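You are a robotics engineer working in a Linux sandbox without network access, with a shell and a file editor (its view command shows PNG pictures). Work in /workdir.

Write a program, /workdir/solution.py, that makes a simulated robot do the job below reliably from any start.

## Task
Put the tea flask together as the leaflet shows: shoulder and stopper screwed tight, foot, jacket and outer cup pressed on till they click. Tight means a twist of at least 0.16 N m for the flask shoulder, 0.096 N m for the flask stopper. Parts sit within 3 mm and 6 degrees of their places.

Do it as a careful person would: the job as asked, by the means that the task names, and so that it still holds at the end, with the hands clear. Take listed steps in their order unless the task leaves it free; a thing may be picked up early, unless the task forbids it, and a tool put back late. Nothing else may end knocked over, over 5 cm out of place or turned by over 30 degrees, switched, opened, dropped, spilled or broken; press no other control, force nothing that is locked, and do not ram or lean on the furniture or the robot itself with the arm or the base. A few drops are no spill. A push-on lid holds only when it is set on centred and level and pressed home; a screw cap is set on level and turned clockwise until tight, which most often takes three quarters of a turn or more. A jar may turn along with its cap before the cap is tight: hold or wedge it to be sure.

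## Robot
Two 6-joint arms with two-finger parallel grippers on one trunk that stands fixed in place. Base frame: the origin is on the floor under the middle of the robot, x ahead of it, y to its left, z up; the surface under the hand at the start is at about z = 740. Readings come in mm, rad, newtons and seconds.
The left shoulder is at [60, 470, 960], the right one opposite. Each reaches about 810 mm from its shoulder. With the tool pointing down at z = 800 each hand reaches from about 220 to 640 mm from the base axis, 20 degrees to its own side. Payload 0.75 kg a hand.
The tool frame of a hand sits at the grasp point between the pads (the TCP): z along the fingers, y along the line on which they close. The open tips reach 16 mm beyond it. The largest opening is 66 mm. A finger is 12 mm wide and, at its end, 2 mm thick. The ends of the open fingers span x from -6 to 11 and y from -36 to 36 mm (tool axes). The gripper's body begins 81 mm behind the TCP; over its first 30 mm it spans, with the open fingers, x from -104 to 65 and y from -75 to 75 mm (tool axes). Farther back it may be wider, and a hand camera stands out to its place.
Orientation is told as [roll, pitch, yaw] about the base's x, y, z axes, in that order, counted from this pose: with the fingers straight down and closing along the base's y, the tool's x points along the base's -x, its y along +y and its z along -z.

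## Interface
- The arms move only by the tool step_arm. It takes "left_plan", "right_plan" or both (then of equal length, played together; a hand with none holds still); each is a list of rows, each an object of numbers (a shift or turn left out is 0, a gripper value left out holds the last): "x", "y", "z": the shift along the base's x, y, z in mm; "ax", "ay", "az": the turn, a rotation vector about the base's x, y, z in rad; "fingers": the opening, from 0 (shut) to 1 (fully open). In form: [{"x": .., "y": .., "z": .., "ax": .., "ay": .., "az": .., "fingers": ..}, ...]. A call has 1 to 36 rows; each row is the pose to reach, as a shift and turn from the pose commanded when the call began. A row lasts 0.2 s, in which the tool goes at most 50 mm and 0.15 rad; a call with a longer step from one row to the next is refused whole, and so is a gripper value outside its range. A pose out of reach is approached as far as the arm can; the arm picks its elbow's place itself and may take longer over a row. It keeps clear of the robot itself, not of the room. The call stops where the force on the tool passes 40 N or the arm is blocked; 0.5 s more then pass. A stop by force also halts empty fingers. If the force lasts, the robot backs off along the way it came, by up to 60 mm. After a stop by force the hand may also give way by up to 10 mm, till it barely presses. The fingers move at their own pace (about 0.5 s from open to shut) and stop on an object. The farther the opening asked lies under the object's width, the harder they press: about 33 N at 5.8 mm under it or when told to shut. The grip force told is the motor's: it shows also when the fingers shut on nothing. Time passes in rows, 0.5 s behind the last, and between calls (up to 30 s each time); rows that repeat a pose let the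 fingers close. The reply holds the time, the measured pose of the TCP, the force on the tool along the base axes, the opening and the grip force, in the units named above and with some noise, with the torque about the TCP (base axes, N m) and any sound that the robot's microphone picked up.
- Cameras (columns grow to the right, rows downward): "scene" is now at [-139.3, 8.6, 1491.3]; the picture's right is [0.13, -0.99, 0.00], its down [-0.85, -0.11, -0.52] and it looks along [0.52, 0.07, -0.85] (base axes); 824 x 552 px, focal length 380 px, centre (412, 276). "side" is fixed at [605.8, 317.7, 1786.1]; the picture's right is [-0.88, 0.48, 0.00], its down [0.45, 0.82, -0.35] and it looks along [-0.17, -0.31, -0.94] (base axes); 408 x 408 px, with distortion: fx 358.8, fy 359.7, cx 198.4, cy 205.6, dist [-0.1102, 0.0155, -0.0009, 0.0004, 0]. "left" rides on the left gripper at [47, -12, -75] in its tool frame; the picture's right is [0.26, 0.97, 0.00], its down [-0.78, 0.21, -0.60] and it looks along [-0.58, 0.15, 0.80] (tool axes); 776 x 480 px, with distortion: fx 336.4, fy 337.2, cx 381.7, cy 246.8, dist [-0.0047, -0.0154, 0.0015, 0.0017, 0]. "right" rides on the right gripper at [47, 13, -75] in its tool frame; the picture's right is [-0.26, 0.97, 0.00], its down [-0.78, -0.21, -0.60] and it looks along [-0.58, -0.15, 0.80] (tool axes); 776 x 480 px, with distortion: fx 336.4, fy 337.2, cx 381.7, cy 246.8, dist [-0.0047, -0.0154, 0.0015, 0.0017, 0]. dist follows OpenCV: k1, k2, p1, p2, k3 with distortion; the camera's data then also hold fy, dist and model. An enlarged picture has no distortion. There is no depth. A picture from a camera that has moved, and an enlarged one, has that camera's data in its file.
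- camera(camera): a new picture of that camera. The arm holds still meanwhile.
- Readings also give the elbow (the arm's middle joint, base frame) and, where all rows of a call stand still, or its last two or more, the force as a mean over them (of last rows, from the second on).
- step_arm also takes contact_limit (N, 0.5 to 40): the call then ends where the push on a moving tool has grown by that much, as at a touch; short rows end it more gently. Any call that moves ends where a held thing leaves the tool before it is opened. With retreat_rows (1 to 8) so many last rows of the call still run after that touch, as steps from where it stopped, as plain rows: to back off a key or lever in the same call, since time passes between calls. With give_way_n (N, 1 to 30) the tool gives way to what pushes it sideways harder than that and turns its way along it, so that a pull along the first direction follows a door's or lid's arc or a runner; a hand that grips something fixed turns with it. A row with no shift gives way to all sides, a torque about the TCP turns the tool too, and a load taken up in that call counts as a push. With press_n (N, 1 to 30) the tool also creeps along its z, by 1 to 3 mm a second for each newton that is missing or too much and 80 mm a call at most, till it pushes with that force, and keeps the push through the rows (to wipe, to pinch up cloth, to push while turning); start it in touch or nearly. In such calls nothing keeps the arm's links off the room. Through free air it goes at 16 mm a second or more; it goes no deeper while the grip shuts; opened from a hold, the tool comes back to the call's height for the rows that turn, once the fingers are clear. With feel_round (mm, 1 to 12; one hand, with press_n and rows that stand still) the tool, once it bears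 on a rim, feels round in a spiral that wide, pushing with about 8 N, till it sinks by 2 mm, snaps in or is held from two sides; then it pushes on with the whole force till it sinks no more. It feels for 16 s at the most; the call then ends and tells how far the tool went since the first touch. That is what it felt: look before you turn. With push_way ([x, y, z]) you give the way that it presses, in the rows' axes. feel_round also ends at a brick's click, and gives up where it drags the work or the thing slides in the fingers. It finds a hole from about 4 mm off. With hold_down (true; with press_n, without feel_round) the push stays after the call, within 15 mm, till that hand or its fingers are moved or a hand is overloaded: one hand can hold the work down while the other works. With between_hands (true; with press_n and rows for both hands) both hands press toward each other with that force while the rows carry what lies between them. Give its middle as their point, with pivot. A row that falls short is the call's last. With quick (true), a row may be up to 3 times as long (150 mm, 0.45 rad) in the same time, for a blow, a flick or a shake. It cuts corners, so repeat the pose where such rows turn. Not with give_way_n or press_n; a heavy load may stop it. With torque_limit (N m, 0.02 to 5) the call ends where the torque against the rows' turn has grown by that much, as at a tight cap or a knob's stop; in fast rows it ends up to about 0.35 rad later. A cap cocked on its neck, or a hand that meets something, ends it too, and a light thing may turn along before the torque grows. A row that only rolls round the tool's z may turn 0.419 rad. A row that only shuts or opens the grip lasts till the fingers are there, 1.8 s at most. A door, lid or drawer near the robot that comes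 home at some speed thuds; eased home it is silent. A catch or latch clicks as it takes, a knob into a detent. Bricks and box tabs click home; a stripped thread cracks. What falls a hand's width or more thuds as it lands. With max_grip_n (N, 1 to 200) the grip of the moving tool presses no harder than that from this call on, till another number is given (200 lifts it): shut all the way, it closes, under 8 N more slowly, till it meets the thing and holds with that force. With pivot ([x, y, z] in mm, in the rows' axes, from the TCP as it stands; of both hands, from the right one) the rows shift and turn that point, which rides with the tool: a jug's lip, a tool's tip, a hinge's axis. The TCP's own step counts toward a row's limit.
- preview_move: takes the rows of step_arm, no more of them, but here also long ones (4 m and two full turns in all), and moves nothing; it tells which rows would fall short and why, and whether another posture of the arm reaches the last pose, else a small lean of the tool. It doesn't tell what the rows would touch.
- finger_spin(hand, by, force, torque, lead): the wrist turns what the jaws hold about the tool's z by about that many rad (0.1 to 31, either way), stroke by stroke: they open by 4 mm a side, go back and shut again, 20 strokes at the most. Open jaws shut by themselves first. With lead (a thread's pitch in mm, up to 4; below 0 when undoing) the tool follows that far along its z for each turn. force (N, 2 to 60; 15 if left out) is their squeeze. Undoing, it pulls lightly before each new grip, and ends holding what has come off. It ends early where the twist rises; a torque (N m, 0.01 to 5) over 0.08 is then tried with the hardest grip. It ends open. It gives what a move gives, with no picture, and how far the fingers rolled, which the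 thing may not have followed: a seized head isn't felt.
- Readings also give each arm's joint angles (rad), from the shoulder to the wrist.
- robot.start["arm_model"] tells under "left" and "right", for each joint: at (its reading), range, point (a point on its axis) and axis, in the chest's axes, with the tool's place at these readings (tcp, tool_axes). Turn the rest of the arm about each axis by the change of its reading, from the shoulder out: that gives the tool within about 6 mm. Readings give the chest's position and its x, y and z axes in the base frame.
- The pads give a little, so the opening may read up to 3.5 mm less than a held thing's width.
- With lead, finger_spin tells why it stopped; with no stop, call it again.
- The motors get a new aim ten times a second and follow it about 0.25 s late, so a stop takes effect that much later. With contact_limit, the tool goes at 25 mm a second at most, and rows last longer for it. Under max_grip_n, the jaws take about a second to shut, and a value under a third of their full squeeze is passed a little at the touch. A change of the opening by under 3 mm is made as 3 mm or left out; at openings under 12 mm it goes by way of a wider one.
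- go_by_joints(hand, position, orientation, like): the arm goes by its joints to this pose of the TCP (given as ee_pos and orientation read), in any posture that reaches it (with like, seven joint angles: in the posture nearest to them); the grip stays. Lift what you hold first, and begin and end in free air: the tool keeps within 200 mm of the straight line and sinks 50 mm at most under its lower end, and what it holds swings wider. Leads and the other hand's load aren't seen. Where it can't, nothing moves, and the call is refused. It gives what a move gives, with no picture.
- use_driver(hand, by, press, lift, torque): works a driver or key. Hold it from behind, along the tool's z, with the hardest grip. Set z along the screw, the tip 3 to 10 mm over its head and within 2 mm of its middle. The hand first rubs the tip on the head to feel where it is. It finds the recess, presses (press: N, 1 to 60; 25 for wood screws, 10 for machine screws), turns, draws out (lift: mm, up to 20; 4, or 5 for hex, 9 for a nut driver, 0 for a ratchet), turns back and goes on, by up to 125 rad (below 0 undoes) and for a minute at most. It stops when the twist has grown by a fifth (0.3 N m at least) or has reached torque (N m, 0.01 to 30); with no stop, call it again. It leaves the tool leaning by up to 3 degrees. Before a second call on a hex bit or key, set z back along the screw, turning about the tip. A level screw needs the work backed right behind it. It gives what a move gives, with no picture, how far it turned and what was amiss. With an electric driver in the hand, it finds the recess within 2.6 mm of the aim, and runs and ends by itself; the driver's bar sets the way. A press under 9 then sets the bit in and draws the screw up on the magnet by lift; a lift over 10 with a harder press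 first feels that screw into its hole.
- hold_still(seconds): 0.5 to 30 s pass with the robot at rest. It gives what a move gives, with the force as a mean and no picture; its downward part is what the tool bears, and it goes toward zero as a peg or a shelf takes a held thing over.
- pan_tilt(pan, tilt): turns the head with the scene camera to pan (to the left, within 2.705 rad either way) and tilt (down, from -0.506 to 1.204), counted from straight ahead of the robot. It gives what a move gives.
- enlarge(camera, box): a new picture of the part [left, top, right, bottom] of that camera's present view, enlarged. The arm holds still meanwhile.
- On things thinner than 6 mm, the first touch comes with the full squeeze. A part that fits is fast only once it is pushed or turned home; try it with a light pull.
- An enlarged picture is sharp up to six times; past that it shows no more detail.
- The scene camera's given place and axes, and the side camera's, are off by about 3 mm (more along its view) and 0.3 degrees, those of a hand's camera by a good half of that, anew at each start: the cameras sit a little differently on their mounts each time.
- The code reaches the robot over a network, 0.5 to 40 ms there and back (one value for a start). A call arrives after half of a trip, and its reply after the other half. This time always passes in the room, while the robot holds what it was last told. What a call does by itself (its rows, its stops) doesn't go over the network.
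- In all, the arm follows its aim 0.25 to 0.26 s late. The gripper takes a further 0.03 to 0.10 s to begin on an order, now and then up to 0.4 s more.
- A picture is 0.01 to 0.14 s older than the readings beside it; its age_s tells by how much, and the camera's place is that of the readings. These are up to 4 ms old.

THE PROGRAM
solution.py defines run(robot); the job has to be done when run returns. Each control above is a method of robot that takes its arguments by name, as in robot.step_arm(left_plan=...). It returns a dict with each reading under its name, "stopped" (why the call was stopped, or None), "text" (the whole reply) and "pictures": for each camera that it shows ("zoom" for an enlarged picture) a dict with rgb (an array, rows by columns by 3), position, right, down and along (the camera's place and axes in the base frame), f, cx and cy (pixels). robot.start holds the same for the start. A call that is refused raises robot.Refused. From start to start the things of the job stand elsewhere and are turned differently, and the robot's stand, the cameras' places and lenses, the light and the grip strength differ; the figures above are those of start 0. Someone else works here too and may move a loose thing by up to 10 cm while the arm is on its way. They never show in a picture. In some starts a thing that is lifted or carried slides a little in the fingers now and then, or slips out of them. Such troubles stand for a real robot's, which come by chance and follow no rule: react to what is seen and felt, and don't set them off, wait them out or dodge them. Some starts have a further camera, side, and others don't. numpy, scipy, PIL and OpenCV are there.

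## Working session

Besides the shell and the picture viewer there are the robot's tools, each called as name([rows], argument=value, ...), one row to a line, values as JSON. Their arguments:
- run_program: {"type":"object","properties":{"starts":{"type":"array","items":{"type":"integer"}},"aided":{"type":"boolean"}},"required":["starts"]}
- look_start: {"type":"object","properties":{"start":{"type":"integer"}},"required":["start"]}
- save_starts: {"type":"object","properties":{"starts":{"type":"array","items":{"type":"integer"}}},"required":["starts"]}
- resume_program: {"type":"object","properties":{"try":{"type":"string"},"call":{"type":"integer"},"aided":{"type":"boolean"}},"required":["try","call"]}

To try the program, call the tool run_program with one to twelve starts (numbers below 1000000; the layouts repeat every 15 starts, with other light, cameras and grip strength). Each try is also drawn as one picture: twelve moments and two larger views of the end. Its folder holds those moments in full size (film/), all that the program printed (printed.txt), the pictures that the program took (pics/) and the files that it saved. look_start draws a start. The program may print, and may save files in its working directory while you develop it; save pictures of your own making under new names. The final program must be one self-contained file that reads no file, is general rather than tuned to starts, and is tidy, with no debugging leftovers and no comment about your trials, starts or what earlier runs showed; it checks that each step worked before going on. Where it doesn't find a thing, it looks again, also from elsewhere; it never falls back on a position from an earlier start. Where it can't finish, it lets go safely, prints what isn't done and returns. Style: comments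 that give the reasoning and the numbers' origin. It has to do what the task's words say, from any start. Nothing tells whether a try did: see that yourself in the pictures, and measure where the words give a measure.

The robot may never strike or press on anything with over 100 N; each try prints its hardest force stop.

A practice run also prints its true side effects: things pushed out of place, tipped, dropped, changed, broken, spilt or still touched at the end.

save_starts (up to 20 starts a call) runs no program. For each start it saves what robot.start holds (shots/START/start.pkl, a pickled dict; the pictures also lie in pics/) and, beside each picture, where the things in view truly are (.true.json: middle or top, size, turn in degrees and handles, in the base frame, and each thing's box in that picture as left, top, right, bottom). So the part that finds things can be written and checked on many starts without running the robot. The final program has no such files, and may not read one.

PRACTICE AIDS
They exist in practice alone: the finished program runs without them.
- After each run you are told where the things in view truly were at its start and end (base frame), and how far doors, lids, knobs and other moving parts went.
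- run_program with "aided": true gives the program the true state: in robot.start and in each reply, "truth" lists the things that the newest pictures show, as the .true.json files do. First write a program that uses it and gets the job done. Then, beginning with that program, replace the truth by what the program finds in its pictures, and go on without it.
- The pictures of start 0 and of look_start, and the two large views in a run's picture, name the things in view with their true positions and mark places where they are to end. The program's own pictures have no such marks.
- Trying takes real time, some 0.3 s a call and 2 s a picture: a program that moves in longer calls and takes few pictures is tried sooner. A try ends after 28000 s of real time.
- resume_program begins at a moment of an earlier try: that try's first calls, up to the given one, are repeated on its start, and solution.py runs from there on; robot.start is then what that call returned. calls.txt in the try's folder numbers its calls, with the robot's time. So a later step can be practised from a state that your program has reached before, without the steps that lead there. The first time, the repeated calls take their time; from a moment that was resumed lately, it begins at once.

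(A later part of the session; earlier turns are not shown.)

```bash
cd /workdir/dev; wc -l src/*; cat src/90_job.py
```

```text
    95 src/10_geom.py
   128 src/20_shapes.py
   128 src/25_parts.py
   274 src/30_vision.py
   262 src/40_arm.py
   398 src/50_plan.py
    90 src/55_eyes.py
   170 src/60_survey.py
   302 src/70_handle.py
   272 src/80_fit.py
   176 src/90_job.py
  2295 total
# --------------------------------------------------------------------- job


class Job(Fitter):
    """Builds the flask part by part. Each attempt begins with what the cameras show, so after
    any trouble it is enough to free the hands, look again and go on from there."""

    def found(self, part):
        if part.T is None:
            self.seek(part)
        return part

    def set_boot(self, boot):
        """Chooses where to build, clears that place and brings the boot there."""
        bench = self.bench
        for _ in range(12):
            self.glance()
            self.found(boot)
            bench.choose_site()
            part = next(bench.in_the_way(), None)
            if part:
                self.bring(part, bench.spots(part, 600), lambda: bench.can_take(part, [self.left], later=True))
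            elif boot.axis[2] > 0.7 and norm(boot.T[:3, 3] - bench.site) < 1:
                return
            else:
                self.bring(boot, [(0, bench.site[:2])], lambda: boot.axis[2] > 0.7)
        raise Trouble('no place to build has been cleared')

    def fetch(self, part):
        """Gets the part into the left hand in a way that it can be put in."""
        bench = self.bench
        for _ in range(7):
            self.glance()
            grip = bench.plan_mount(self.found(part))
            hold = functools.partial(bench.plan_hold, away=[part], alone=True)
            if part.twist and not hold():
                self.make_room(part, bench.lanes()[2:], hold)
            elif grip:
                return self.take(self.left, part, grip)
            else:
                reach = 560 if part.twist or part.click or part.long else 630
                self.bring(part, bench.spots(part, reach), lambda: bench.plan_mount(part))
        raise Trouble(f'the {part.name} cannot be brought within reach')

    def put_in(self, part):
        self.left.heard = ''
        self.offer(part)
        self.drive_home(part)

    def left_on_flask(self, part):
        """Whether an earlier attempt has left the part on the flask; if so it is measured there.
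        The scene camera alone may take it for one that stands on the table behind the flask."""
        if part.goal is None:
            return False
        bench, eye = self.bench, self.eyes.lenses['scene']['position']
        behind = None if bench.on_flask(part) else part.T
        if behind is not None and angle_between(part.centre - eye, bench.site + part.gates[-1] * Z - eye) > 4 * DEG:
            return False
        if part.T is None or behind is not None or part.excess < -3:
            part.T = pose(bench.site + (part.seat + 3) * Z, part.goal[:3, :3])
        with contextlib.suppress(Trouble):
            self.inspect(part, part.seat + 10, 8 + abs(part.excess))
            if bench.on_flask(part):
                return True
        part.T = behind
        return False

    def reseat(self, part):
        """Goes back to a part that is on the flask but not home."""
        arm, (aside, tilt) = self.left, self.misfit(part)
        # A ring that hangs on the rim by one side cannot be pushed home: it is put on anew.
        if part.wall and aside > 2.5 and tilt > 12 * DEG:
            self.bench.near = NEAR / 3
            grip, self.bench.near = self.bench.plan_mount(part), NEAR
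            if grip:
                self.take(arm, part, grip)
                return self.put_in(part)
        if part.prod and (part.entered or not part.pinch):
            return self.push_down(part)
        self.grasp(arm, part, self.bench.plan_regrip(part))
        if not part.entered:
            arm.slide(shifted(arm.T, 6 * Z))
            self.inspect(part, part.gates[-1], 8)
            self.enter(part)
        elif part.long:
            self.straighten(part)
        # Fingers slide from about 19 N on; on a neck, they do so till their tips bear on the step under it.
        self.drive_home(part, 8 if part.neck else 2)

    def mount(self, part):
        if not self.left_on_flask(part):
            self.fetch(part)
            self.put_in(part)
        for attempt in itertools.count():
            if self.seated(part):
                break
            if attempt == 3:
                raise Trouble(f'the {part.name} does not sit as it should')
            self.reseat(part)
        # Every part but the liner comes to rest level, and the jacket sets that upright too.
        if part.name != 'liner':
            part.T = turned(part.T, turn_onto(part.axis, Z), part.centre)
        part.T = shifted(part.T, -part.excess * Z)
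        if part.name == 'jacket':
            self.bench['liner'].T = shifted(part.T, (self.bench['liner'].seat - part.seat) * Z)

    def draw_back(self, arm):
        """Gets the hand clear, with its part unless that has entered the flask."""
        part = arm.held
        # Near the end of its reach, the hand gets clear only as far as it can.
        with contextlib.suppress(Trouble):
            if part and not (self.bench.on_flask(part) and part.entered):
                arm.slide(shifted(arm.T, (part.gates[0] + 10 - part.seat - part.excess if self.bench.on_flask(part) else 15) * Z))
            elif not self.resting(arm):
                self.let_go(arm, 40)
        # A stop of one arm also changes what the other is commanded to.
        arm.settle(arm.q.clip(LOWEST, HIGHEST))

    def free_hands(self):
        """Leaves the hands empty and at rest: what they still hold goes back where it was taken."""
        for arm in self.arms:
            self.draw_back(arm)
        for arm in self.arms:
            if arm.held:
                self.set_down(arm, arm.held.source)
        self.rest()

    def recover(self):
        """Frees the hands. Where the foot or the jacket has been taken off again, the step before
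        is gone over: the boot may have been moved, or the liner left askew."""
        bench = self.bench
        self.free_hands()
        part = bench.parts[len(bench.built)]
        if part.name in ('foot', 'jacket') and part.goal is not None and (part.long if part.T is None else not bench.on_flask(part)):
            bench.built.pop()
            part.goal = None

    def clear_away(self):
        for _ in range(3):
            try:
                return self.free_hands()
            except Exception as trouble:
                print(f'The hands are not clear: {trouble}')

    def build(self):
        """Gives the parts that are not in place."""
        bench, troubles, troubled = self.bench, collections.Counter(), False
        while len(bench.built) < len(bench.parts) and max(troubles.values(), default=0) < 8:
            try:
                if troubled:
                    self.recover()
                if not self.eyes:
                    self.get_ready()
                if troubled or not bench.built:
                    self.survey()
                part, troubled = bench.parts[len(bench.built)], False
                checkpoint(self, part.name)  #dbg
                (self.mount if bench.built else self.set_boot)(part)
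                bench.built.append(part)
                bench.near, bench.misses = NEAR, []
                if part.name == STOP_AFTER: break  #dbg
            except Exception as trouble:
                # A refused call or a fit that breaks down is met like any other trouble.
                if not isinstance(trouble, Trouble): log('CRASH', __import__('traceback').format_exc())  #dbg
                part, troubled = bench.parts[len(bench.built)], True
                troubles[part] += 1
                print(f'{part.name}: {trouble}')
                log('TROUBLE', part.name, trouble)  #dbg
        self.clear_away()
        return bench.parts[len(bench.built):]


def run(robot):
    robot = Spy(robot)  #dbg
    left_out = Job(robot).build()
    print('Not put in: ' + ', '.join(part.name for part in left_out) if left_out else 'The flask is together.')
```

```bash
cd /workdir/dev; cat src/40_arm.py; cat src/25_parts.py
```

```text
# -------------------------------------------------------------------- arms

# Link lengths and the crank in the upper arm, fitted to the joint and pose readings.
UPPER_ARM, FOREARM, WRIST, CRANK = 305.9, 300.0, 199.7, 0.1965
# The joints' ranges less a margin; the elbow also keeps away from being straight. The shoulder's
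# end has no margin, because it bounds the reach.
LOWEST = np.array([-2.9, -1.7, 0.42, -2.9, -1.72, -2.93])
HIGHEST = np.array([2.9, 1.218, 2.9, 2.9, 2.08, 2.93])
# N mm per rad, from pushing on the table.
STIFFNESS = np.array([255, 255, 255, 120, 120, 120]) * 1000.0
# How far the joints' readings and the scene camera are mostly off, by the hands' cameras.
JOINT_ERRORS, CAMERA_ERROR = np.array([0.45, 0.45, 0.45, 2.2, 1.4, 1.6]) * DEG, 4.5
DOWN = np.diag([-1.0, 1.0, -1.0])
OPEN = 66.0
TIP = np.array([4.0, 0.0, 15.0])


def spin(axis, angles):
    return turn(np.multiply.outer(angles, axis))


def difference(A, B):
    """The shift and the turn that take pose A to pose B."""
    return np.r_[B[:3, 3] - A[:3, 3], turn_vector(B[:3, :3] @ A[:3, :3].T)]


def eased(count):
    """Shares of a way, from 0 to 1, for a move that starts and ends slowly."""
    return (1 - np.cos(np.linspace(0, np.pi, int(count) + 2))) / 2


class Arm:
    """One arm. The rows it sends are worked out joint by joint, because each joint stops short
    of its order by a lag that depends on the way it last moved.

    read    the joint angles as read          offset  what the cameras show them to be off by
    order   the joint angles last ordered     aim     the true angles which that was to give
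    held    the part in the fingers           grip    that part's pose in the tool frame
    """

    def __init__(self, robot, name):
        self.robot, self.name = robot, name
        left = name == 'left'
        self.shoulder = np.array([60.0, 470.0 if left else -470.0, 960.0])
        self.signs = np.array([-1, 1, 1, -1, 1, -1]) if left else np.ones(6)
        self.offset, self.errors, self.held, self.grip, self.heard = np.zeros(6), [], None, None, ''
        self.side, self.extra_lag = np.ones(6, int), np.zeros((2, 6))
        self.note(robot.start)
        self.order, self.aim = self.read, self.q

    # ---- kinematics

    def links(self, q):
        """The elbow, the wrist and the tool's axes, for one posture or many."""
        q = np.asarray(q).T
        swing = spin(Z, q[0])
        elbow = self.shoulder + UPPER_ARM * (swing @ spin(Y, q[1] + CRANK))[..., 2]
        fore = swing @ spin(Y, q[1] + q[2])
        return elbow, elbow + FOREARM * fore[..., 2], fore @ spin(Z, q[3]) @ spin(Y, q[4]) @ spin(Z, q[5])

    def tool(self, q):
        _, wrist, R = self.links(q)
        return pose(wrist + WRIST * R[:, 2], R)

    def jacobian(self, q):
        elbow, wrist, R = self.links(q)
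        across, fore = level(q[0] + np.pi / 2), unit(wrist - elbow)
        axes = np.array([Z, across, across, fore, turn(q[3] * fore) @ across, R[:, 2]])
        points = np.array([self.shoulder, self.shoulder, elbow, wrist, wrist, wrist])
        return np.c_[np.cross(axes, wrist + WRIST * R[:, 2] - points), axes].T

    def posture(self, T):
        """Joint angles for a pose, with the forearm rolled least; None if out of reach."""
        reach = T[:3, 3] - WRIST * T[:3, 2] - self.shoulder
        span = norm(reach)
        if not 50 < span < UPPER_ARM + FOREARM:
            return None
        slope = np.arctan2(norm(reach[:2]), reach[2])
        upper = slope - np.arccos((UPPER_ARM ** 2 + span ** 2 - FOREARM ** 2) / (2 * UPPER_ARM * span))
        fore = slope + np.arccos((FOREARM ** 2 + span ** 2 - UPPER_ARM ** 2) / (2 * FOREARM * span))
        M = (spin(Z, bearing(reach)) @ spin(Y, fore)).T @ T[:3, :3]
        s = 1 if M[0, 2] > 0 else -1
        q = np.array([bearing(reach), upper - CRANK, fore - upper + CRANK, np.arctan2(s * M[1, 2], s * M[0, 2]),
                      s * np.arccos(np.clip(M[2, 2], -1, 1)), np.arctan2(s * M[2, 1], -s * M[2, 0])])
        return q if ((q > LOWEST) & (q < HIGHEST)).all() else None

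    def slack(self, q):
        """How much farther the arm could stretch."""
        reach = self.links(q)[1] - self.shoulder
        out, up = norm(reach[..., :2], axis=-1), reach[..., 2]
        slope = np.minimum(np.arctan2(out, up), HIGHEST[1] + CRANK)
        return FOREARM - np.hypot(out - UPPER_ARM * np.sin(slope), up - UPPER_ARM * np.cos(slope))

    def solve(self, T, near, free_yaw=False, damping=6.0):
        """Joint angles near the given ones that put the tool at T. The damping keeps a straight
        wrist from whirling; so does leaving the turn about the vertical free, where it is."""
        weights, q = np.array([1, 1, 1, 150, 150, 15 if free_yaw else 150]), near
        for _ in range(4):
            J = np.r_[self.jacobian(q) * weights[:, None], damping * np.eye(6)]
            q = q + np.linalg.lstsq(J, np.r_[difference(self.tool(q), T) * weights, damping * (near - q)], None)[0]
        return q

    # ---- state

    @property
    def q(self):
        return self.read + self.offset

    @property
    def T(self):
        return self.tool(self.q)

    def note(self, reply):
        name = self.name
        angles = Rotation.from_euler('xyz', reply[name + '_orientation'])
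        self.read_pose = pose(reply[name + '_ee_pos'], angles.as_matrix() @ DOWN)
        self.read = self.solve(self.read_pose, self.signs * np.delete(reply[name + '_joint angles'], 2), damping=50)
        self.force = np.array(reply.get(name + '_mean force', reply[name + '_ft_force']))
        self.moment = np.array(reply[name + '_moment'])
        self.opening = reply[name + '_opening']
        self.heard += reply['text']
        if self.held:
            self.held.T = self.T @ self.grip

    def learn(self, T):
        """Takes T as the tool's true pose."""
        change = self.solve(T, self.q, damping=20) - self.q
        self.offset, self.aim = self.offset + change, self.aim + change

    def causes(self, q, point):
        """How each cause of error, at its usual size, shifts and turns the tool at that point:
        the six joints' readings, and the place of the scene camera."""
        J = self.jacobian(q)
        J[:3] += np.cross(J[3:].T, point - self.tool(q)[:3, 3]).T
        return np.c_[J * JOINT_ERRORS, CAMERA_ERROR * np.eye(6, 3)]

    def remember(self, point):
        """Notes what the tool is off by at the point where a camera has measured it. The parts
        are round, so they tell least about the turn round the vertical."""
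        move = self.T @ inv(self.tool(self.read))
        error = np.r_[carried(move, point) - point, turn_vector(move[:3, :3])]
        self.errors.append(np.c_[self.causes(self.read, point), error] / np.c_[[1.5, 1.5, 1.5, DEG, DEG, 3 * DEG]])

    def expect(self, q):
        """Sets the offsets for a new posture from the causes that best explain all errors so far.
        An error that does not fit, as when a part was not where it was thought, counts for less."""
        errors, T = np.reshape(self.errors, (-1, 6, 10)), self.tool(q)
        weights = np.ones(len(errors))
        for _ in range(4):
            rows = np.r_[np.eye(9, 10), (errors * weights[:, None, None]).reshape(-1, 10)]
            sizes = np.linalg.lstsq(rows[:, :9], rows[:, 9], None)[0]
            weights = 1 / np.hypot(1, norm(errors @ np.r_[sizes, -1], axis=1) / 4)
        error = self.causes(q, T[:3, 3]) @ sizes
        change = self.solve(pose(T[:3, 3] + error[:3], turn(error[3:]) @ T[:3, :3]), q, damping=40) - q - self.offset
        self.offset, self.aim = self.offset + change, self.aim + change

    def lag(self, q):
        """Reading less order at rest, for the side each joint last moved to. Measured by moving
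        to and fro; the shoulder's friction grows with the load on it."""
        _, wrist, R = self.links(q)
        lever = norm((wrist + WRIST / 2 * R[:, 2] - self.shoulder)[:2])
        rising = np.array([-0.17, 0.17, 0.05, -0.1, -0.13, -0.05])
        falling = np.array([0.13, 0.55 + 0.0042 * lever, 0.85, 0.13, 0.33, 0.3])
        return np.where(self.side, rising, falling) * DEG + self.extra_lag[self.side, np.arange(6)]

    # ---- moves

    def send(self, orders, fingers=None, **options):
        """Plays joint orders as rows, split to keep within a row's 50 mm and 0.15 rad."""
        poses, last = [], self.order
        for order in np.array(orders):
            order[1] = min(order[1], HIGHEST[1])
            step = difference(self.tool(last), self.tool(order))
            count = int(max(norm(step[:3]) / 42, norm(step[3:]) / 0.125, np.abs(order - last).max() / 0.14)) + 1
            poses += list(np.linspace(last, order, count + 1)[1:])
            last = order
        poses += [last] * 2
        while poses:
            count = 36 if np.abs(np.array(poses[:36]) - self.order).sum(1).max() < 2.8 else 18
            batch, poses = poses[:count], poses[count:]
            rows = [dict(zip(('x', 'y', 'z', 'ax', 'ay', 'az'), difference(self.tool(self.order), self.tool(order)).tolist()))
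                    for order in batch]
            if fingers is not None:
                rows[0]['fingers'] = float(np.clip(fingers / OPEN, 0, 1))
            reply = self.robot.step_arm(**{self.name + '_plan': rows}, **options)
            self.note(reply)
            self.order = batch[-1]
            # Rows count from the commanded pose, which a stop or a row that falls short changes.
            astray = 'out of reach' in reply['text'] or norm((self.tool(self.order) - self.read_pose)[:3, 3]) > 60
            if reply['stopped'] or astray:
                self.order, self.aim = self.read, self.q
                if self.held and 'left the tool' in (reply['stopped'] or ''):
                    self.held.T, self.held.fallen, self.held = None, True, None
                raise Trouble(f"the {self.name} arm did not get there: {reply['stopped'] or 'out of reach'}")

    def follow(self, path, touching=False):
        """Goes through the postures, the first being the present aim. Where the hand may be
        touching something, the place at which it ends up says nothing of the lag."""
        path = np.asarray(path)
        was = self.side, self.q  #dbg
        moving, steps, orders = np.ptp(path, axis=0) > 0.03 * DEG, np.diff(path, axis=0), []
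        for q, step in zip(path, np.r_[steps[:1], steps]):
            self.side = np.where(moving & (step != 0), step > 0, self.side).astype(int)
            orders.append(q - self.offset - self.lag(q))
        self.send(orders)
        self.aim = path[-1]
        trace(self, was, path, touching)  #dbg
        if not touching:
            slot = self.side, np.arange(6)
            self.extra_lag[slot] = np.clip(self.extra_lag[slot] + 0.3 * (self.q - self.aim), -DEG, DEG)
            self.aim = self.q

    def swing(self, postures):
        """Joint-space moves through the postures."""
        path = [self.aim]
        for q in postures:
            travel = max(np.abs(q - path[-1]).max() / 0.085, norm(difference(self.tool(path[-1]), self.tool(q))[:3]) / 25)
            shares = np.tile(eased(travel + 1)[1:, None], 6)
            # Rows cannot tell the two rolls of a straight wrist apart, so these wait while it is straight.
            bend = np.abs(path[-1][4] + shares[:, 4] * (q[4] - path[-1][4]))
            rolled = np.cumsum(np.diff(shares[:, 0], prepend=0) * (bend / 0.2).clip(0.1, 1) ** 2)
            shares[:, 3] = shares[:, 5] = rolled / rolled[-1]
            path += list(path[-1] + shares * (q - path[-1]))
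        self.follow(path)

    def slide(self, T, touching=False, pace=8.0, free_yaw=False):
        """A straight move of about pace mm a row."""
        start, path = self.tool(self.aim), [self.aim]
        way = difference(start, T)
        for share in eased(max(norm(way[:3]), 150 * norm(way[3:])) / pace)[1:]:
            path.append(self.solve(pose(start[:3, 3] + share * way[:3], turn(share * way[3:]) @ start[:3, :3]),
                                   path[-1], free_yaw))
        self.follow(path, touching)

    def home_in(self, T, point, tolerances, free_yaw=False):
        """A move ends about 1 mm off, by chance. This one is made again till the readings put
        that point of the tool within the tolerances, along the base axes, of its place."""
        for _ in range(5):
            self.slide(T, free_yaw=free_yaw)
            if norm((carried(self.T, point) - carried(T, point)) / tolerances) < 1:
                break

    def bear(self, T, push):
        """Stays at T and pushes straight down with about that many N: each joint is ordered on
        by as much as winds its spring up to the torque for that force."""
        self.aim = self.solve(T, self.aim, free_yaw=True)
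        order = self.aim - self.offset - self.lag(self.aim) - push * self.jacobian(self.aim)[2] / STIFFNESS
        self.send(np.linspace(self.order, order, 4)[1:])

    def fingers(self, opening, squeeze=200):
        self.send([self.order] * 4, opening, max_grip_n=squeeze)

    def settle(self, q):
        """Orders a posture outright, in free air, so that the order is known again."""
        self.side, self.extra_lag = (q > self.q).astype(int), np.zeros((2, 6))
        self.order = q - self.offset - self.lag(q)
        T = self.tool(self.order)
        self.note(self.robot.go_by_joints(
            hand=self.name, position=T[:3, 3].tolist(), like=np.insert(self.signs * self.order, 2, 0).tolist(),
            orientation=Rotation.from_matrix(T[:3, :3] @ DOWN).as_euler('xyz').tolist()))
        self.aim = self.q

# ------------------------------------------------------------------- parts


class Part:
    """A part of the flask. Its frame has the origin in the middle of its base and z up its axis.

    section  its outline, measured from enlarged pictures
    seat     the height of its base over the table in the finished flask
    gates    heights of its base at which it is lined up, the last 3 mm over the narrowest entry
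    host     the part on which it is centred
    pinch    the point between the pads, how far that lies behind the fingertips, the width there
    squeeze  the grip force in N: low for rubber and foam, which would bulge
    push     the most force in N that it may take to go home
    twist    the torque in N m that makes it tight, if it is screwed on
    wall     the wall's thickness, if it can be carried by that
    neck     the like of pinch for a long part that stands and is taken from above
    prod     the opening at which two fingertips can push it down from above

    T is its pose, None while unknown; taken and source are the last grip on it and where it lay
    then; goal is its pose at the flask's base, once it has been carried there; fallen tells that
    it may lie any way up, and fast that it has clicked or is tight.
    """

    def __init__(self, name, section, seat=0.0, gates=(), host=None, pinch=None, squeeze=200, push=10,
                 twist=0.0, click=False, eye=None, wall=0.0, neck=None, prod=0.0):
        self.name, self.seat, self.gates, self.host = name, seat, gates, host
        self.shapes = [Lathe(section)] + ([eye] if eye else [])
        self.radius, self.height = self.shapes[0].radius, self.shapes[0].height
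        self.base = 2 * max(radius for radius, height in section if height < 8)
        self.pinch, self.behind, self.width = pinch or (None, 0, 0)
        self.squeeze, self.push, self.twist, self.click = squeeze, push, twist, click
        self.wall, self.neck, self.prod, self.long = wall, neck, prod, self.height > 100
        self.T = self.taken = self.source = self.goal = None
        self.fallen = self.fast = False

    @property
    def centre(self):
        return carried(self.T, self.height / 2 * Z)

    @property
    def axis(self):
        return self.T[:3, 2]

    @property
    def excess(self):
        """How far it is above its seat."""
        return self.T[2, 3] - TABLE - self.seat

    @property
    def entered(self):
        return self.T[2, 3] - TABLE < self.gates[-1] - 5

    def resting(self, R):
        """Its pose when it is turned like that and rests on the table, its middle over the origin."""
        height = self.height / 2 if abs(R[2, 2]) > 0.7 else self.radius - 0.5
        return pose((TABLE + height) * Z - R @ (self.height / 2 * Z), R)

    def body(self, shift=0.0, twist=0.0):
        return Body(self.shapes, self.T, shift, twist, self.height / 2 * Z)

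    def skin(self):
        """Points on the cylinders that enclose it."""
        return np.array([shape.at + shape.radius * level(angle) + z * Z for shape in self.shapes
                         for z in np.linspace(0, shape.height, int(shape.height / 25) + 2)
                         for angle in np.arange(10) * np.pi / 5])

    def distances(self, points):
        """From the points to those cylinders."""
        P, found = carried(inv(self.T), points), []
        for shape in self.shapes:
            out = np.hypot(P[..., 0] - shape.at[0], P[..., 1] - shape.at[1]) - shape.radius
            over = np.abs(P[..., 2] - shape.height / 2) - shape.height / 2
            found.append(np.where((out > 0) & (over > 0), np.hypot(out, over), np.maximum(out, over)))
        return np.min(found, 0)


class Lump(Part):
    """Something low that is no part of the flask, as the box round these points of the table."""

    def __init__(self, points, height):
        middle, size, angle = cv2.minAreaRect(points[:, :2].astype('f4'))
        self.half = np.r_[size, height] / 2
        super().__init__('lump', [(0, 0), (max(size) / 2, 0), (max(size) / 2, height), (0, height)])
        self.T = pose([*middle, TABLE], turn(angle * DEG * Z))

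    def distances(self, points):
        out = np.abs(carried(inv(self.T), points) - self.half * Z) - self.half
        return norm(out.clip(0), axis=-1) + out.max(-1).clip(None, 0)


def flask_parts():
    """In the leaflet's order. Push fits take up to 25 N, so 30 N may be used on them."""
    return [
        # The boot is wider than the hand opens: it is pinched by its wall.
        Part('boot', [(0, 0), (33.7, 0), (34.5, .8), (34.5, 12.2), (33.7, 13), (31, 13), (30, 12), (30, 4), (0, 4)],
             squeeze=10, wall=4.5),
        Part('foot', [(0, 0), (28.7, 0), (29.5, .8), (29.5, 16), (26.3, 16), (26.3, 28.5), (24.8, 30), (22, 30),
                      (20.8, 28.8), (20.8, 16), (0, 16)],
             4, (16,), 'boot', ((0, 0, 25.5), 5.5, 52.6), push=30, click=True),
        Part('cushion', [(0, 0), (19, 0), (19.8, .8), (19.8, 23.2), (19, 24), (8.5, 24), (5.3, 20.5), (5.3, 3), (0, 3)],
             20, (37,), 'foot', ((0, 0, 20), 4, 39.6), squeeze=12),
        Part('liner', [(0, 0), (4.5, 0), (4.5, 15), (17, 15), (23.3, 21), (23.3, 144.2), (21.6, 150), (16.2, 150),
                       (16.2, 170), (13.4, 170), (13.4, 25), (0, 25)],
             30, (47,), 'cushion', ((0, 0, 88), 12, 46.6), push=30, neck=((0, 0, 161), 8, 32.4)),
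        Part('jacket', [(27, 0), (29.3, 0), (29.3, 118), (32.5, 119), (32.5, 121), (29.3, 122), (29.3, 146),
                        (26, 146), (26, 158), (24.5, 158), (24.5, 144), (27, 144)],
             20, (205, 185, 140, 100, 63, 37), 'liner', ((0, 0, 92), 12, 58.6), push=30, click=True,
             neck=((0, 0, 154), 5, 52)),
        # So is the loop: it is taken by its eye.
        Part('loop', [(31.5, 0), (33.2, 0), (34, .8), (34, 15.2), (33.2, 16), (31, 16), (30, 15), (30, 1.5)],
             142, (182, 169), 'jacket', ((47.5, 0, 9), 6, 33), wall=4, prod=62,
             eye=Lathe([(11.5, 0), (15.7, 0), (16.5, .8), (16.5, 15.2), (15.7, 16), (11.5, 16)], (47.5, 0, 0))),
        # Gripped from outside, the gasket would go oval.
        Part('gasket', [(17.2, 0), (21.7, 0), (22.5, .8), (22.5, 9.2), (21.7, 10), (17.2, 10)],
             180, (204,), 'liner', squeeze=10, push=30, wall=5.3, prod=37),
        Part('strainer', [(0, 0), (11.5, 0), (12.8, 1.5), (12.8, 46), (16.4, 46), (16.4, 53), (15.4, 54),
                          (11.8, 54), (11.8, 2), (0, 2)],
             155, (203,), 'liner', ((0, 0, 50.5), 3.5, 32.8), squeeze=15),
        Part('shoulder', [(26.5, 0), (29.7, 0), (29.7, 30), (20.5, 30), (20.5, 53), (19.5, 54), (17.5, 54),
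                          (16.5, 53), (16.5, 26), (26.5, 26)],
             166, (194, 181), 'jacket', ((0, 0, 46.5), 9, 41), twist=0.16),
        Part('stopper', [(0, 0), (14.5, 0), (15.8, 1.3), (15.8, 10), (19.2, 10), (19.2, 26), (0, 26)],
             211, (224,), 'shoulder', ((0, 0, 21), 5.5, 38.4), twist=0.096),
        Part('inner cup', [(22, 0), (24.5, 0), (24.5, 45.5), (23, 47), (0, 47), (0, 44), (22, 44)],
             195.5, (240, 223), 'shoulder', ((0, 0, 37), 10, 49), squeeze=15),
        Part('outer cup', [(26, 0), (28.5, 0), (28.5, 50.5), (27, 52), (0, 52), (0, 49), (26, 49)],
             195, (246,), 'inner cup', ((0, 0, 40), 12, 57), push=30, click=True, prod=26)]
```

```bash
cd /workdir/dev; cat src/50_plan.py
```

```text
# ---------------------------------------------------------------- planning

# A way to take a part: the tool's pose in the part's frame and the width between the pads.
Grip = collections.namedtuple('Grip', 'cost tool width depth')
# The robot's own deck, in front of which the table begins; the robot keeps 15 mm off it by itself.
DECK_FRONT, DECK_TOP, DECK_GAP = 155.0, 860.0, 15.0
# The hand's body reaches 75 mm to each side: so much must be free round the flask, and more.
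BEST_SITE, SITE_ROOM = np.array([385.0, 140.0, TABLE]), 90.0
# Room in mm round the hand: for work guided by a camera, and for blind moves.
NEAR, FAR = 11.0, 28.0


@functools.lru_cache
def hand_points(opening):
    """Points on the fingers, and on the rest of the hand."""
    skins = [slab.skin() for slab in hand_slabs(opening)]
    return np.concatenate(skins[:2]), np.concatenate(skins[2:])


def pillar(place, radius, height):
    thing = Part('pillar', [(0, 0), (radius, 0), (radius, height), (0, height)])
    thing.T = pose([place[0], place[1], TABLE])
    return thing


def cheapest(options, rate):
    """The option with the least cost plus rating, and that sum. Options are (cost, option); the
    rating, which is slow to work out, is never negative, and infinite where it is of no use."""
    best, least = None, np.inf
    for cost, option in sorted(options, key=lambda pair: pair[0]):
        if cost >= least:
            break
        cost += rate(option)
        if cost < least:
            best, least = option, cost
    return best, least


def supposing(part, T, check):
    """What the check would give if the part lay at T, or were gone."""
    was, part.T = part.T, T
    outcome, part.T = check(), was
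    return outcome


def grips(part, arm, to_mount):
    """The ways to take a part as it lies. Leaning the hand adds reach, at a cost."""
    found = []

    def add(cost, R, point, behind, width, depth):
        # What is to be screwed has to lie on the wrist's axis, a little off the pads' middle.
        T = pose(point - R @ (TIP * [not (to_mount and part.twist), 1, 1] - behind * Z), R)
        found.append(Grip(cost, inv(part.T) @ T, width, depth))

    if abs(part.axis[2]) < 0.7:
        # On its side: across its axis, pitched along it or rolled round it.
        rolls, offsets = (0, 15, -15, 26, -26, 34, -34, 41, -41), (0, -35, 14, 42) if part.long and not to_mount else (0,)
        leans = list(itertools.product(range(-45, 46, 15) if part.long else [0], rolls))
        # To stand a short part up, the hand leans by half of the quarter turn before, and by half after.
        leans += [] if part.long else [(pitch, 0) for pitch in (18, -18, 37, -37, 43, -43, 48, -48, 53, -53)]
        for flip, (pitch, roll), offset in itertools.product((0, np.pi), leans, offsets):
            point = carried(part.T, part.pinch or part.height / 2 * Z) + offset * part.axis
            R = turn(roll * DEG * part.axis) @ tool_axes(bearing(part.axis) + flip, pitch * DEG)
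            behind = part.behind if abs(roll) < 20 else 6
            if not to_mount or (part.long and abs(roll) < 20 and -0.55 < R[:, 2] @ part.axis < 0.05):
                add(0.25 * abs(roll) + 0.1 * abs(pitch) + 0.3 * abs(offset), R, point, behind, part.width, behind + 0.6 * part.radius)
        return found
    leans = (0,) if to_mount and (part.twist or part.click) else (0, 10, 20) if to_mount else (0, 12, 22, 30, 37, 43, 48, 53, 57)
    outward, slant = bearing(part.centre - arm.shoulder), turn_onto(Z, part.axis * np.sign(part.axis[2]))
    # Inside a ring, a fingertip is in the way of what the ring goes over: it dips in only a little.
    eye, depth = part.shapes[-1].at.any(), 2.5 if to_mount else 5.0
    for lean, turn_by in itertools.product(leans, range(-165, 166, 15)):
        heading, cost = outward + turn_by * DEG, 0.3 * lean + 0.01 * abs(turn_by)
        R = slant @ tool_axes(heading, lean * DEG)
        if lean and abs(turn_by) > 45:
            continue
        if part.axis[2] < 0:
            # On its head: by its base, only to lay it on its side.
            if part.base < OPEN - 4 and not to_mount:
                add(cost, R, carried(part.T, 6 * Z), 4, part.base, 10)
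            continue
        if part.pinch and not (eye and abs(R[:, 1] @ part.T[:3, 0]) > 0.25):
            # At the very end of the reach, the tips take only the top.
            height, behind = (part.pinch[2], part.behind) if lean < 45 else (max(part.pinch[2], part.height - 5.5), 3.5)
            add(cost, R, carried(part.T, (*part.pinch[:2], height)), behind, part.width, part.height - height + behind)
        for side in (1, -1) if part.wall and not (to_mount and part.pinch) else ():
            point = part.T[:3, 3] + side * (part.radius - part.wall / 2) * R[:, 1] + (part.height - depth + 2) * part.axis
            if not eye or norm(point - carried(part.T, part.pinch)) > 38:
                add(cost + 3, R, point, 2, part.wall, depth)
    return found


def opening_for(width):
    return min(OPEN, width + 18)


class Bench:
    """What stands where on the table, and the room that leaves the arms.

    parts   the flask's parts        built  those that are in place, the boot first
    lumps   other, low things        walls  the ground taken by tall things, as a tree of points
    near    the least room asked     misses tool poses at which taking a part has gone wrong
    """

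    def __init__(self, left, right):
        self.left, self.right = left, right
        self.parts, self.built, self.lumps, self.walls, self.chosen = flask_parts(), [], [], None, None
        self.near, self.misses = NEAR, []

    def __getitem__(self, name):
        return next(part for part in self.parts if part.name == name)

    @property
    def site(self):
        return self.parts[0].T[:3, 3] if self.built else self.chosen

    def things(self):
        return [thing for thing in self.parts + self.lumps if thing.T is not None]

    def loose(self):
        return [part for part in self.parts[len(self.built):] if part.T is not None]

    def on_flask(self, part):
        """Whether it is about in line with the flask, or close to that and too high to be on the table."""
        if part.T is None or part is self.parts[0] or not self.built:
            return False
        return norm((part.centre - self.site)[:2]) < (55 if part.centre[2] > TABLE + 130 else 25)

    def slide_flask(self, by):
        for part in self.built:
            part.T = shifted(part.T, by)

    def cloud(self, arm, postures, opening, load):
        """Points on the fingers with their load, on the rest of the hand, and along the forearm."""
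        elbow, wrist, R = arm.links(postures)
        front, back = hand_points(round(opening))
        if load is not None:
            front = np.r_[front, load]
        tcp = (wrist + WRIST * R[..., 2])[:, None]
        forearm = wrist[:, None] + np.linspace(0, 1, 10)[:, None] * (elbow - wrist)[:, None]
        return tcp + front @ R.transpose(0, 2, 1), tcp + back @ R.transpose(0, 2, 1), forearm

    @staticmethod
    def load(part, grip):
        return None if part is None else carried(grip, part.skin())

    def room(self, arm, postures, opening, load=None, touching=(), away=(), also=(), alone=False):
        """The least distance of the arm from anything, for each posture. The fingers, which the
        camera guides, get by with less, and they and their load may be `touching` some things.
        Things may be `away` by then, or `also` there; the other arm is away if this one is `alone`."""
        front, back, forearm = self.cloud(arm, postures, opening, load)
        other = self.right if arm is self.left else self.left
        clouds = self.cloud(other, [other.q], other.opening, self.load(other.held, other.grip))
        trees = [] if alone else [(cKDTree(np.r_[clouds[0][0], clouds[1][0]]), 8), (cKDTree(clouds[2][0]), 50)]
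        least = np.full(len(postures), 99.0)
        for points, slack in ((front, 6), (back, 0), (forearm, -45)):
            height = points[..., 2]
            gaps = [np.maximum(points[..., 0] - DECK_FRONT, height - DECK_TOP) - DECK_GAP]
            if points is not front or not touching:
                gaps.append(height - TABLE)
            if self.walls is not None:
                gaps.append(np.maximum(self.walls.query(points[..., :2], distance_upper_bound=90)[0], height - 1030))
            gaps += [tree.query(points, distance_upper_bound=130)[0] - radius for tree, radius in trees]
            low, high = points.min((0, 1)) - 170, points.max((0, 1)) + 170
            for thing in [*self.things(), *also]:
                left_out = thing is arm.held or thing in away or (points is front and thing in touching)
                if not left_out and (thing.centre > low).all() and (thing.centre < high).all():
                    gaps.append(thing.distances(points))
            least = np.minimum(least, np.min(gaps, (0, 2)) + slack)
        return least

    def rate(self, arm, poses, opening, **context):
        """How awkward a way through these tool poses is; infinite where it is not free."""
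        fingers, rest = (carried(poses[0], points)[:, 2].min() - TABLE for points in hand_points(round(opening)))
        if fingers < 1.5 or rest < self.near:
            return np.inf
        postures = [arm.posture(T) for T in poses]
        if any(q is None for q in postures):
            return np.inf
        postures = np.array(postures)
        if np.ptp(postures[:, 3]) > 1.0:
            return np.inf
        room = self.room(arm, postures, opening, **context).min()
        # Corrections need play in the joints, and in the reach: the cameras may be 15 mm off.
        play, slack = np.minimum(postures - LOWEST, HIGHEST - postures).min(), arm.slack(postures).min()
        if min(room, slack / 2 + 5) < self.near:
            return np.inf
        return 0.5 * max(FAR - room, 0) + 40 * max(0.12 - play, 0) + 0.7 * max(22 - slack, 0) + 2 * np.abs(postures[:, 3]).max()

    def rate_grip(self, arm, part, grip, **context):
        T, opening = part.T @ grip.tool, opening_for(grip.width)
        # A grip like one that has gone wrong is avoided, and not tried a third time.
        alike = sum(np.exp(-np.sum((difference(T, miss) / np.repeat([25, 0.4], 3)) ** 2)) for miss in self.misses)
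        if alike > 1.5:
            return np.inf
        return 25 * alike + self.rate(arm, [T, backed(T, 25), backed(T, grip.depth + 35), shifted(T, 40 * Z)], opening,
                                      touching=[part], **context)

    def can_take(self, part, arms, later=False):
        """Now, or later, when the parts before it are in the flask."""
        before = self.parts[:self.parts.index(part)] if later else []
        flask = [pillar(self.site, 42, max(one.seat + one.height for one in before))] if before else []
        return any(self.rate_grip(arm, part, grip, away=before, also=flask, alone=True) < np.inf
                   for arm in arms for grip in grips(part, arm, False))

    def handy(self, part):
        """Whether the left hand can take it, and a short part so as to clear the table when that is stood up."""
        return any((part.long or carried(grip.tool, hand_points(OPEN)[1])[:, 2].min() > self.near)
                   and self.rate_grip(self.left, part, grip, alone=True) < np.inf for grip in grips(part, self.left, False))

    def choose_site(self):
        """A place at which both hands can work at the flask's full height, and to which the fewest
        parts have to be moved. The boot lands up to 20 mm off, so a new place needs that margin."""
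        def cost(site, margin):
            far = [norm((site - arm.shoulder)[:2]) for arm in (self.left, self.right)]
            lumps = [lump.distances(site) for lump in self.lumps]
            if not (395 + margin < far[0] < 500 - margin and far[1] < 750 - margin and site[0] > 300 + margin) or min(lumps + [99]) < 90:
                return np.inf
            crowd = sum(part.distances(site + 10 * Z) < SITE_ROOM + margin / 2 for part in self.loose()[1:])
            return 10 * crowd + 0.05 * norm(site - BEST_SITE) + margin / 2 - 3 * np.array_equal(site, self.chosen)
        grid = [np.array([x, y, TABLE]) for x in range(300, 520, 10) for y in range(0, 300, 10)]
        self.chosen = min([(np.r_[self.parts[0].T[:2, 3], TABLE], 0)] + [(site, 22) for site in grid], key=lambda one: cost(*one))[0]

    def in_the_way(self):
        """Parts that are too near the site, or that no hand could take with the flask standing."""
        for part in self.loose()[1:]:
            if part.distances(self.site + 10 * Z) < SITE_ROOM or (
                    self.can_take(part, (self.left, self.right)) and not self.can_take(part, (self.left, self.right), later=True)):
                yield part

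    def mounting(self, part, grip, **context):
        """The part's pose in the flask, turned so that the left hand, which holds it at `grip`,
        has room all the way down, and its fingers do not hide it from the cameras."""
        heights = np.linspace(part.seat, part.gates[0] + 15, 6)
        outward = bearing(self.site - self.left.shoulder)
        options = []
        for yaw in np.arange(24) * 15 * DEG:
            T = pose(self.site, turn(yaw * Z))
            R = T[:3, :3] @ grip[:3, :3].T
            heading = bearing(R[:, 2] if part.long else -R[:, 0])
            wanted = outward if part.long else VIEW_HEADING
            # The loop's eye is to point away from the right hand, which will hold the flask under it.
            eye = carried(T, part.shapes[-1].at) - self.site
            options.append((5 * angle_between(level(heading), level(wanted))
                            + 0.15 * max(eye @ unit(self.right.shoulder - self.site), 0), T))

        def rate(T):
            poses = [shifted(T, h * Z) @ inv(grip) for h in heights]
            return self.rate(self.left, poses + [backed(poses[0], 70 if part.long else 35)], opening_for(part.width or part.wall),
                             load=self.load(part, grip), touching=self.built, **context)
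        return cheapest(options, rate)

    def plan_mount(self, part):
        """A grip by which the left hand can take the part and put it in, or None."""
        def rate(grip):
            cost = self.rate_grip(self.left, part, grip, alone=True)
            # From straight above, a round part ends up in the fingers the same whatever the heading.
            kind = tuple(inv(grip.tool)[:3, 2:].round(1).ravel())
            if cost < np.inf and kind not in known:
                known[kind] = self.mounting(part, inv(grip.tool), away=[part], alone=True)[1]
            return cost + known.get(kind, 0)
        known = {}
        return cheapest([(grip.cost, grip) for grip in grips(part, self.left, True)], rate)[0]

    def plan_regrip(self, part):
        """A grip on a part that is in the flask: by its neck, or else the last grip on it, from
        the side on which there is room."""
        if part.neck:
            point, behind, width = part.neck
            R = turn_onto(Z, part.axis) @ tool_axes(VIEW_HEADING)
            T = pose(carried(part.T, point) - R @ (TIP - behind * Z), R)
            return Grip(0, inv(part.T) @ T, width, part.height - point[2] + behind)
        T = self.mounting(part, inv(part.taken.tool), away=[part], alone=True)[0]
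        if T is None:
            raise Trouble(f'the left hand has no room to take the {part.name} again')
        if len(part.shapes) == 1:
            part.T = pose(part.T[:3, 3], turn_onto(Z, part.axis) @ T[:3, :3])
        return part.taken

    def plan_hold(self, **context):
        """A grip for the right hand on the standing jacket, from the side and under the loop."""
        arm, jacket, options = self.right, self['jacket'], []
        for aside, lean, height in itertools.product(range(-40, 51, 10), (74, 82), (92, 84, 76, 68)):
            R = tool_axes(bearing(jacket.centre - arm.shoulder) + aside * DEG, lean * DEG)
            T = pose(carried(jacket.T, height * Z) - R @ (TIP - 10 * Z), R)
            options.append((0.1 * (abs(aside) + 92 - height), Grip(0, inv(jacket.T) @ T, jacket.width, 30)))
        return cheapest(options, lambda grip: self.rate(arm, [backed(jacket.T @ grip.tool, back) for back in (0, 30, 65)],
                                                        OPEN, touching=self.built, **context))[0]

    def gap(self, points, but=()):
        """How far the points are from the nearest thing."""
        gaps = [thing.distances(points) for thing in self.things() if thing not in but]
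        return np.min(gaps + [self.walls.query(points[..., :2])[0]] if self.walls is not None else gaps, 0)

    def places(self, part, arm, spots):
        """Free poses for the part, with costs: as it lies now but turned about the vertical, or,
        if it has fallen over, a quarter turn nearer to upright."""
        facing, skin = bearing(part.centre - arm.shoulder), part.skin()[::2]
        ways = [shifted(part.T, -part.centre * [1, 1, 0])]
        if not part.long and part.axis[2] < 0.7:
            ways.append(part.resting(turn_onto(part.axis, Z if part.axis[2] > -0.7 else -level(facing)) @ part.T[:3, :3]))
        options = [(cost + 0.02 * abs(more) + 30 * (way is not ways[-1]),
                    pose([*spot, 0], turn((bearing(spot - arm.shoulder[:2]) - facing + more * DEG) * Z)) @ way)
                   for cost, spot in spots for more in (0, 45, -45, 90, -90, 135, -135, 180) for way in ways]
        gaps = self.gap(np.array([carried(T, skin) for _, T in options]), [part]).min(1)
        return [(cost + 0.3 * max(55 - gap, 0), T) for (cost, T), gap in zip(options, gaps) if gap > 22]

    def spots(self, part, reach):
        """Points of the table, with costs, that are well off the site and within reach of the left hand."""
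        grid = np.array(list(itertools.product(range(272, 620, 22), range(-200, 620, 22))), float)
        far, apart = norm(grid - self.left.shoulder[:2], axis=1), norm(grid - self.site[:2], axis=1)
        apart -= part.height / 2 if part.long else part.radius
        cost = 0.01 * norm(grid - part.centre[:2], axis=1) + 0.04 * (far - 480).clip(0) + 0.15 * (150 - apart).clip(0)
        cost += 0.06 * (90 - norm(grid[:, None] - self.lanes()[:, :2], axis=2).min(1)).clip(0)
        return [(cost[i], grid[i]) for i in np.flatnonzero((apart > SITE_ROOM + 20) & (far > 290) & (far < reach))]

    def lanes(self):
        """Points of the table over which the arms lie low when they hold the flask from the side."""
        return np.array([self.site + far * level(bearing(arm.shoulder - self.site))
                         for arm in (self.left, self.right) for far in (120, 200)])

    def hindrances(self, part, needed, possible):
        """The parts next to these points, each with spots that are well clear of them: first
        those without which the work would be possible, then the nearest."""
        others = [other for other in self.loose() if other is not part and other.distances(needed).min() < 115]
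        for other in sorted(others, key=lambda other: (not supposing(other, None, possible), other.distances(needed).min())):
            yield other, [(cost, spot) for cost, spot in self.spots(other, 630) if norm(needed[:, :2] - spot, axis=1).min() > 160]

    def plan_ferry(self, part, spots, check):
        """An arm, a grip and a pose on one of the spots with which the check is passed, or None."""
        def rate(T):
            tool = T @ grip.tool
            cost = np.inf if len(refused) > 15 else self.rate(
                arm, [tool, shifted(tool, 40 * Z), backed(tool, grip.depth + 25)], opening_for(grip.width),
                touching=[part], away=[part], alone=True)
            # The part may land some way off: nearer to the deck, or farther from the left arm.
            for off, more in ((0 * X, np.inf), (-12 * X, 12), (12 * level(bearing(T[:3, 3] - self.left.shoulder)), 12)):
                if cost < np.inf and not supposing(part, shifted(T, off), check):
                    refused.append(T)
                    return cost + more
            return cost

        options = sorted(((grip.cost + self.rate_grip(arm, part, grip, alone=True), arm, grip)
                          for arm in (self.left, self.right) for grip in grips(part, arm, False)), key=lambda option: option[0])
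        if not spots:
            return None
        tried, places, best = collections.Counter(), {}, (np.inf, None)
        for cost, arm, grip in options:
            # Grips that lean alike reach alike: two of a kind are enough to try.
            kind, refused = (arm.name, round((part.T @ grip.tool)[2, 2], 2), *([] if part.long else grip.tool[2].round(1))), []
            tried[kind] += 1
            if cost < best[0] - 6 and tried[kind] <= 2:
                if arm not in places:
                    places[arm] = self.places(part, arm, spots)
                goal, more = cheapest(places[arm], rate)
                if cost + more < best[0]:
                    best = cost + more, (arm, grip, goal)
        return best[1]

    def route(self, arm, goal):
        """Postures that lead to the goal: straight there, or by way of ends lifted and drawn in."""
        context = dict(opening=arm.opening, load=self.load(arm.held, arm.grip))
        ends = np.array([arm.aim, goal])
        end_room, end_places = self.room(arm, ends, **context), [arm.tool(q)[:3, 3] for q in ends]

        @functools.lru_cache
        def spare(a, b):
            way = np.linspace(a, b, int(np.abs(np.subtract(a, b)).max() / 0.05) + 2)
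            _, wrist, R = arm.links(way)
            # Close to its ends a move may have as little room as they have.
            allowed = [room - 3 + 0.15 * norm(wrist + WRIST * R[..., 2] - place, axis=1)
                       for room, place in zip(end_room, end_places)]
            return (self.room(arm, way, **context) - np.minimum(np.min(allowed, 0), FAR)).min()

        def lifted(q):
            T, inward = arm.tool(q), -level(q[0])
            ways = [(h + abs(k), arm.posture(shifted(T, h * Z + k * inward))) for h, k in
                    ((60, 0), (120, 20), (40, 80), (180, 70), (120, 140), (250, 130), (320, 200), (160, -80))]
            ways = [(cost, [tuple(via)]) for cost, via in [*ways, (560, q - 0.6 * np.eye(6)[1])] if via is not None]
            # From behind the flask, the hand has to rise before it can be drawn in.
            return [(0, [])] + ways + [(cost + 40, first + via) for _, first in ways[1:2] for cost, via in ways[3:]]

        start, goal = tuple(arm.aim), tuple(goal)
        options = [(a + b, [start, *first, *last[::-1], goal]) for a, first in lifted(arm.aim) for b, last in lifted(ends[1])]

        def rate(stops):
            lack = -min(spare(a, b) for a, b in zip(stops, stops[1:]))
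            return np.inf if lack > 10 else 100 * max(lack, 0)
        stops = cheapest(options, rate)[0] if end_room[1] > -5 else None
        if stops is None:
            raise Trouble(f'the {arm.name} arm has no free way')
        return [np.array(stop) for stop in stops[1:]]


# The scene camera looks along +x and the right hand's along about 60 degrees: with this heading
# of the left hand both see between its fingers and past its own camera.
VIEW_HEADING = 40 * DEG
```

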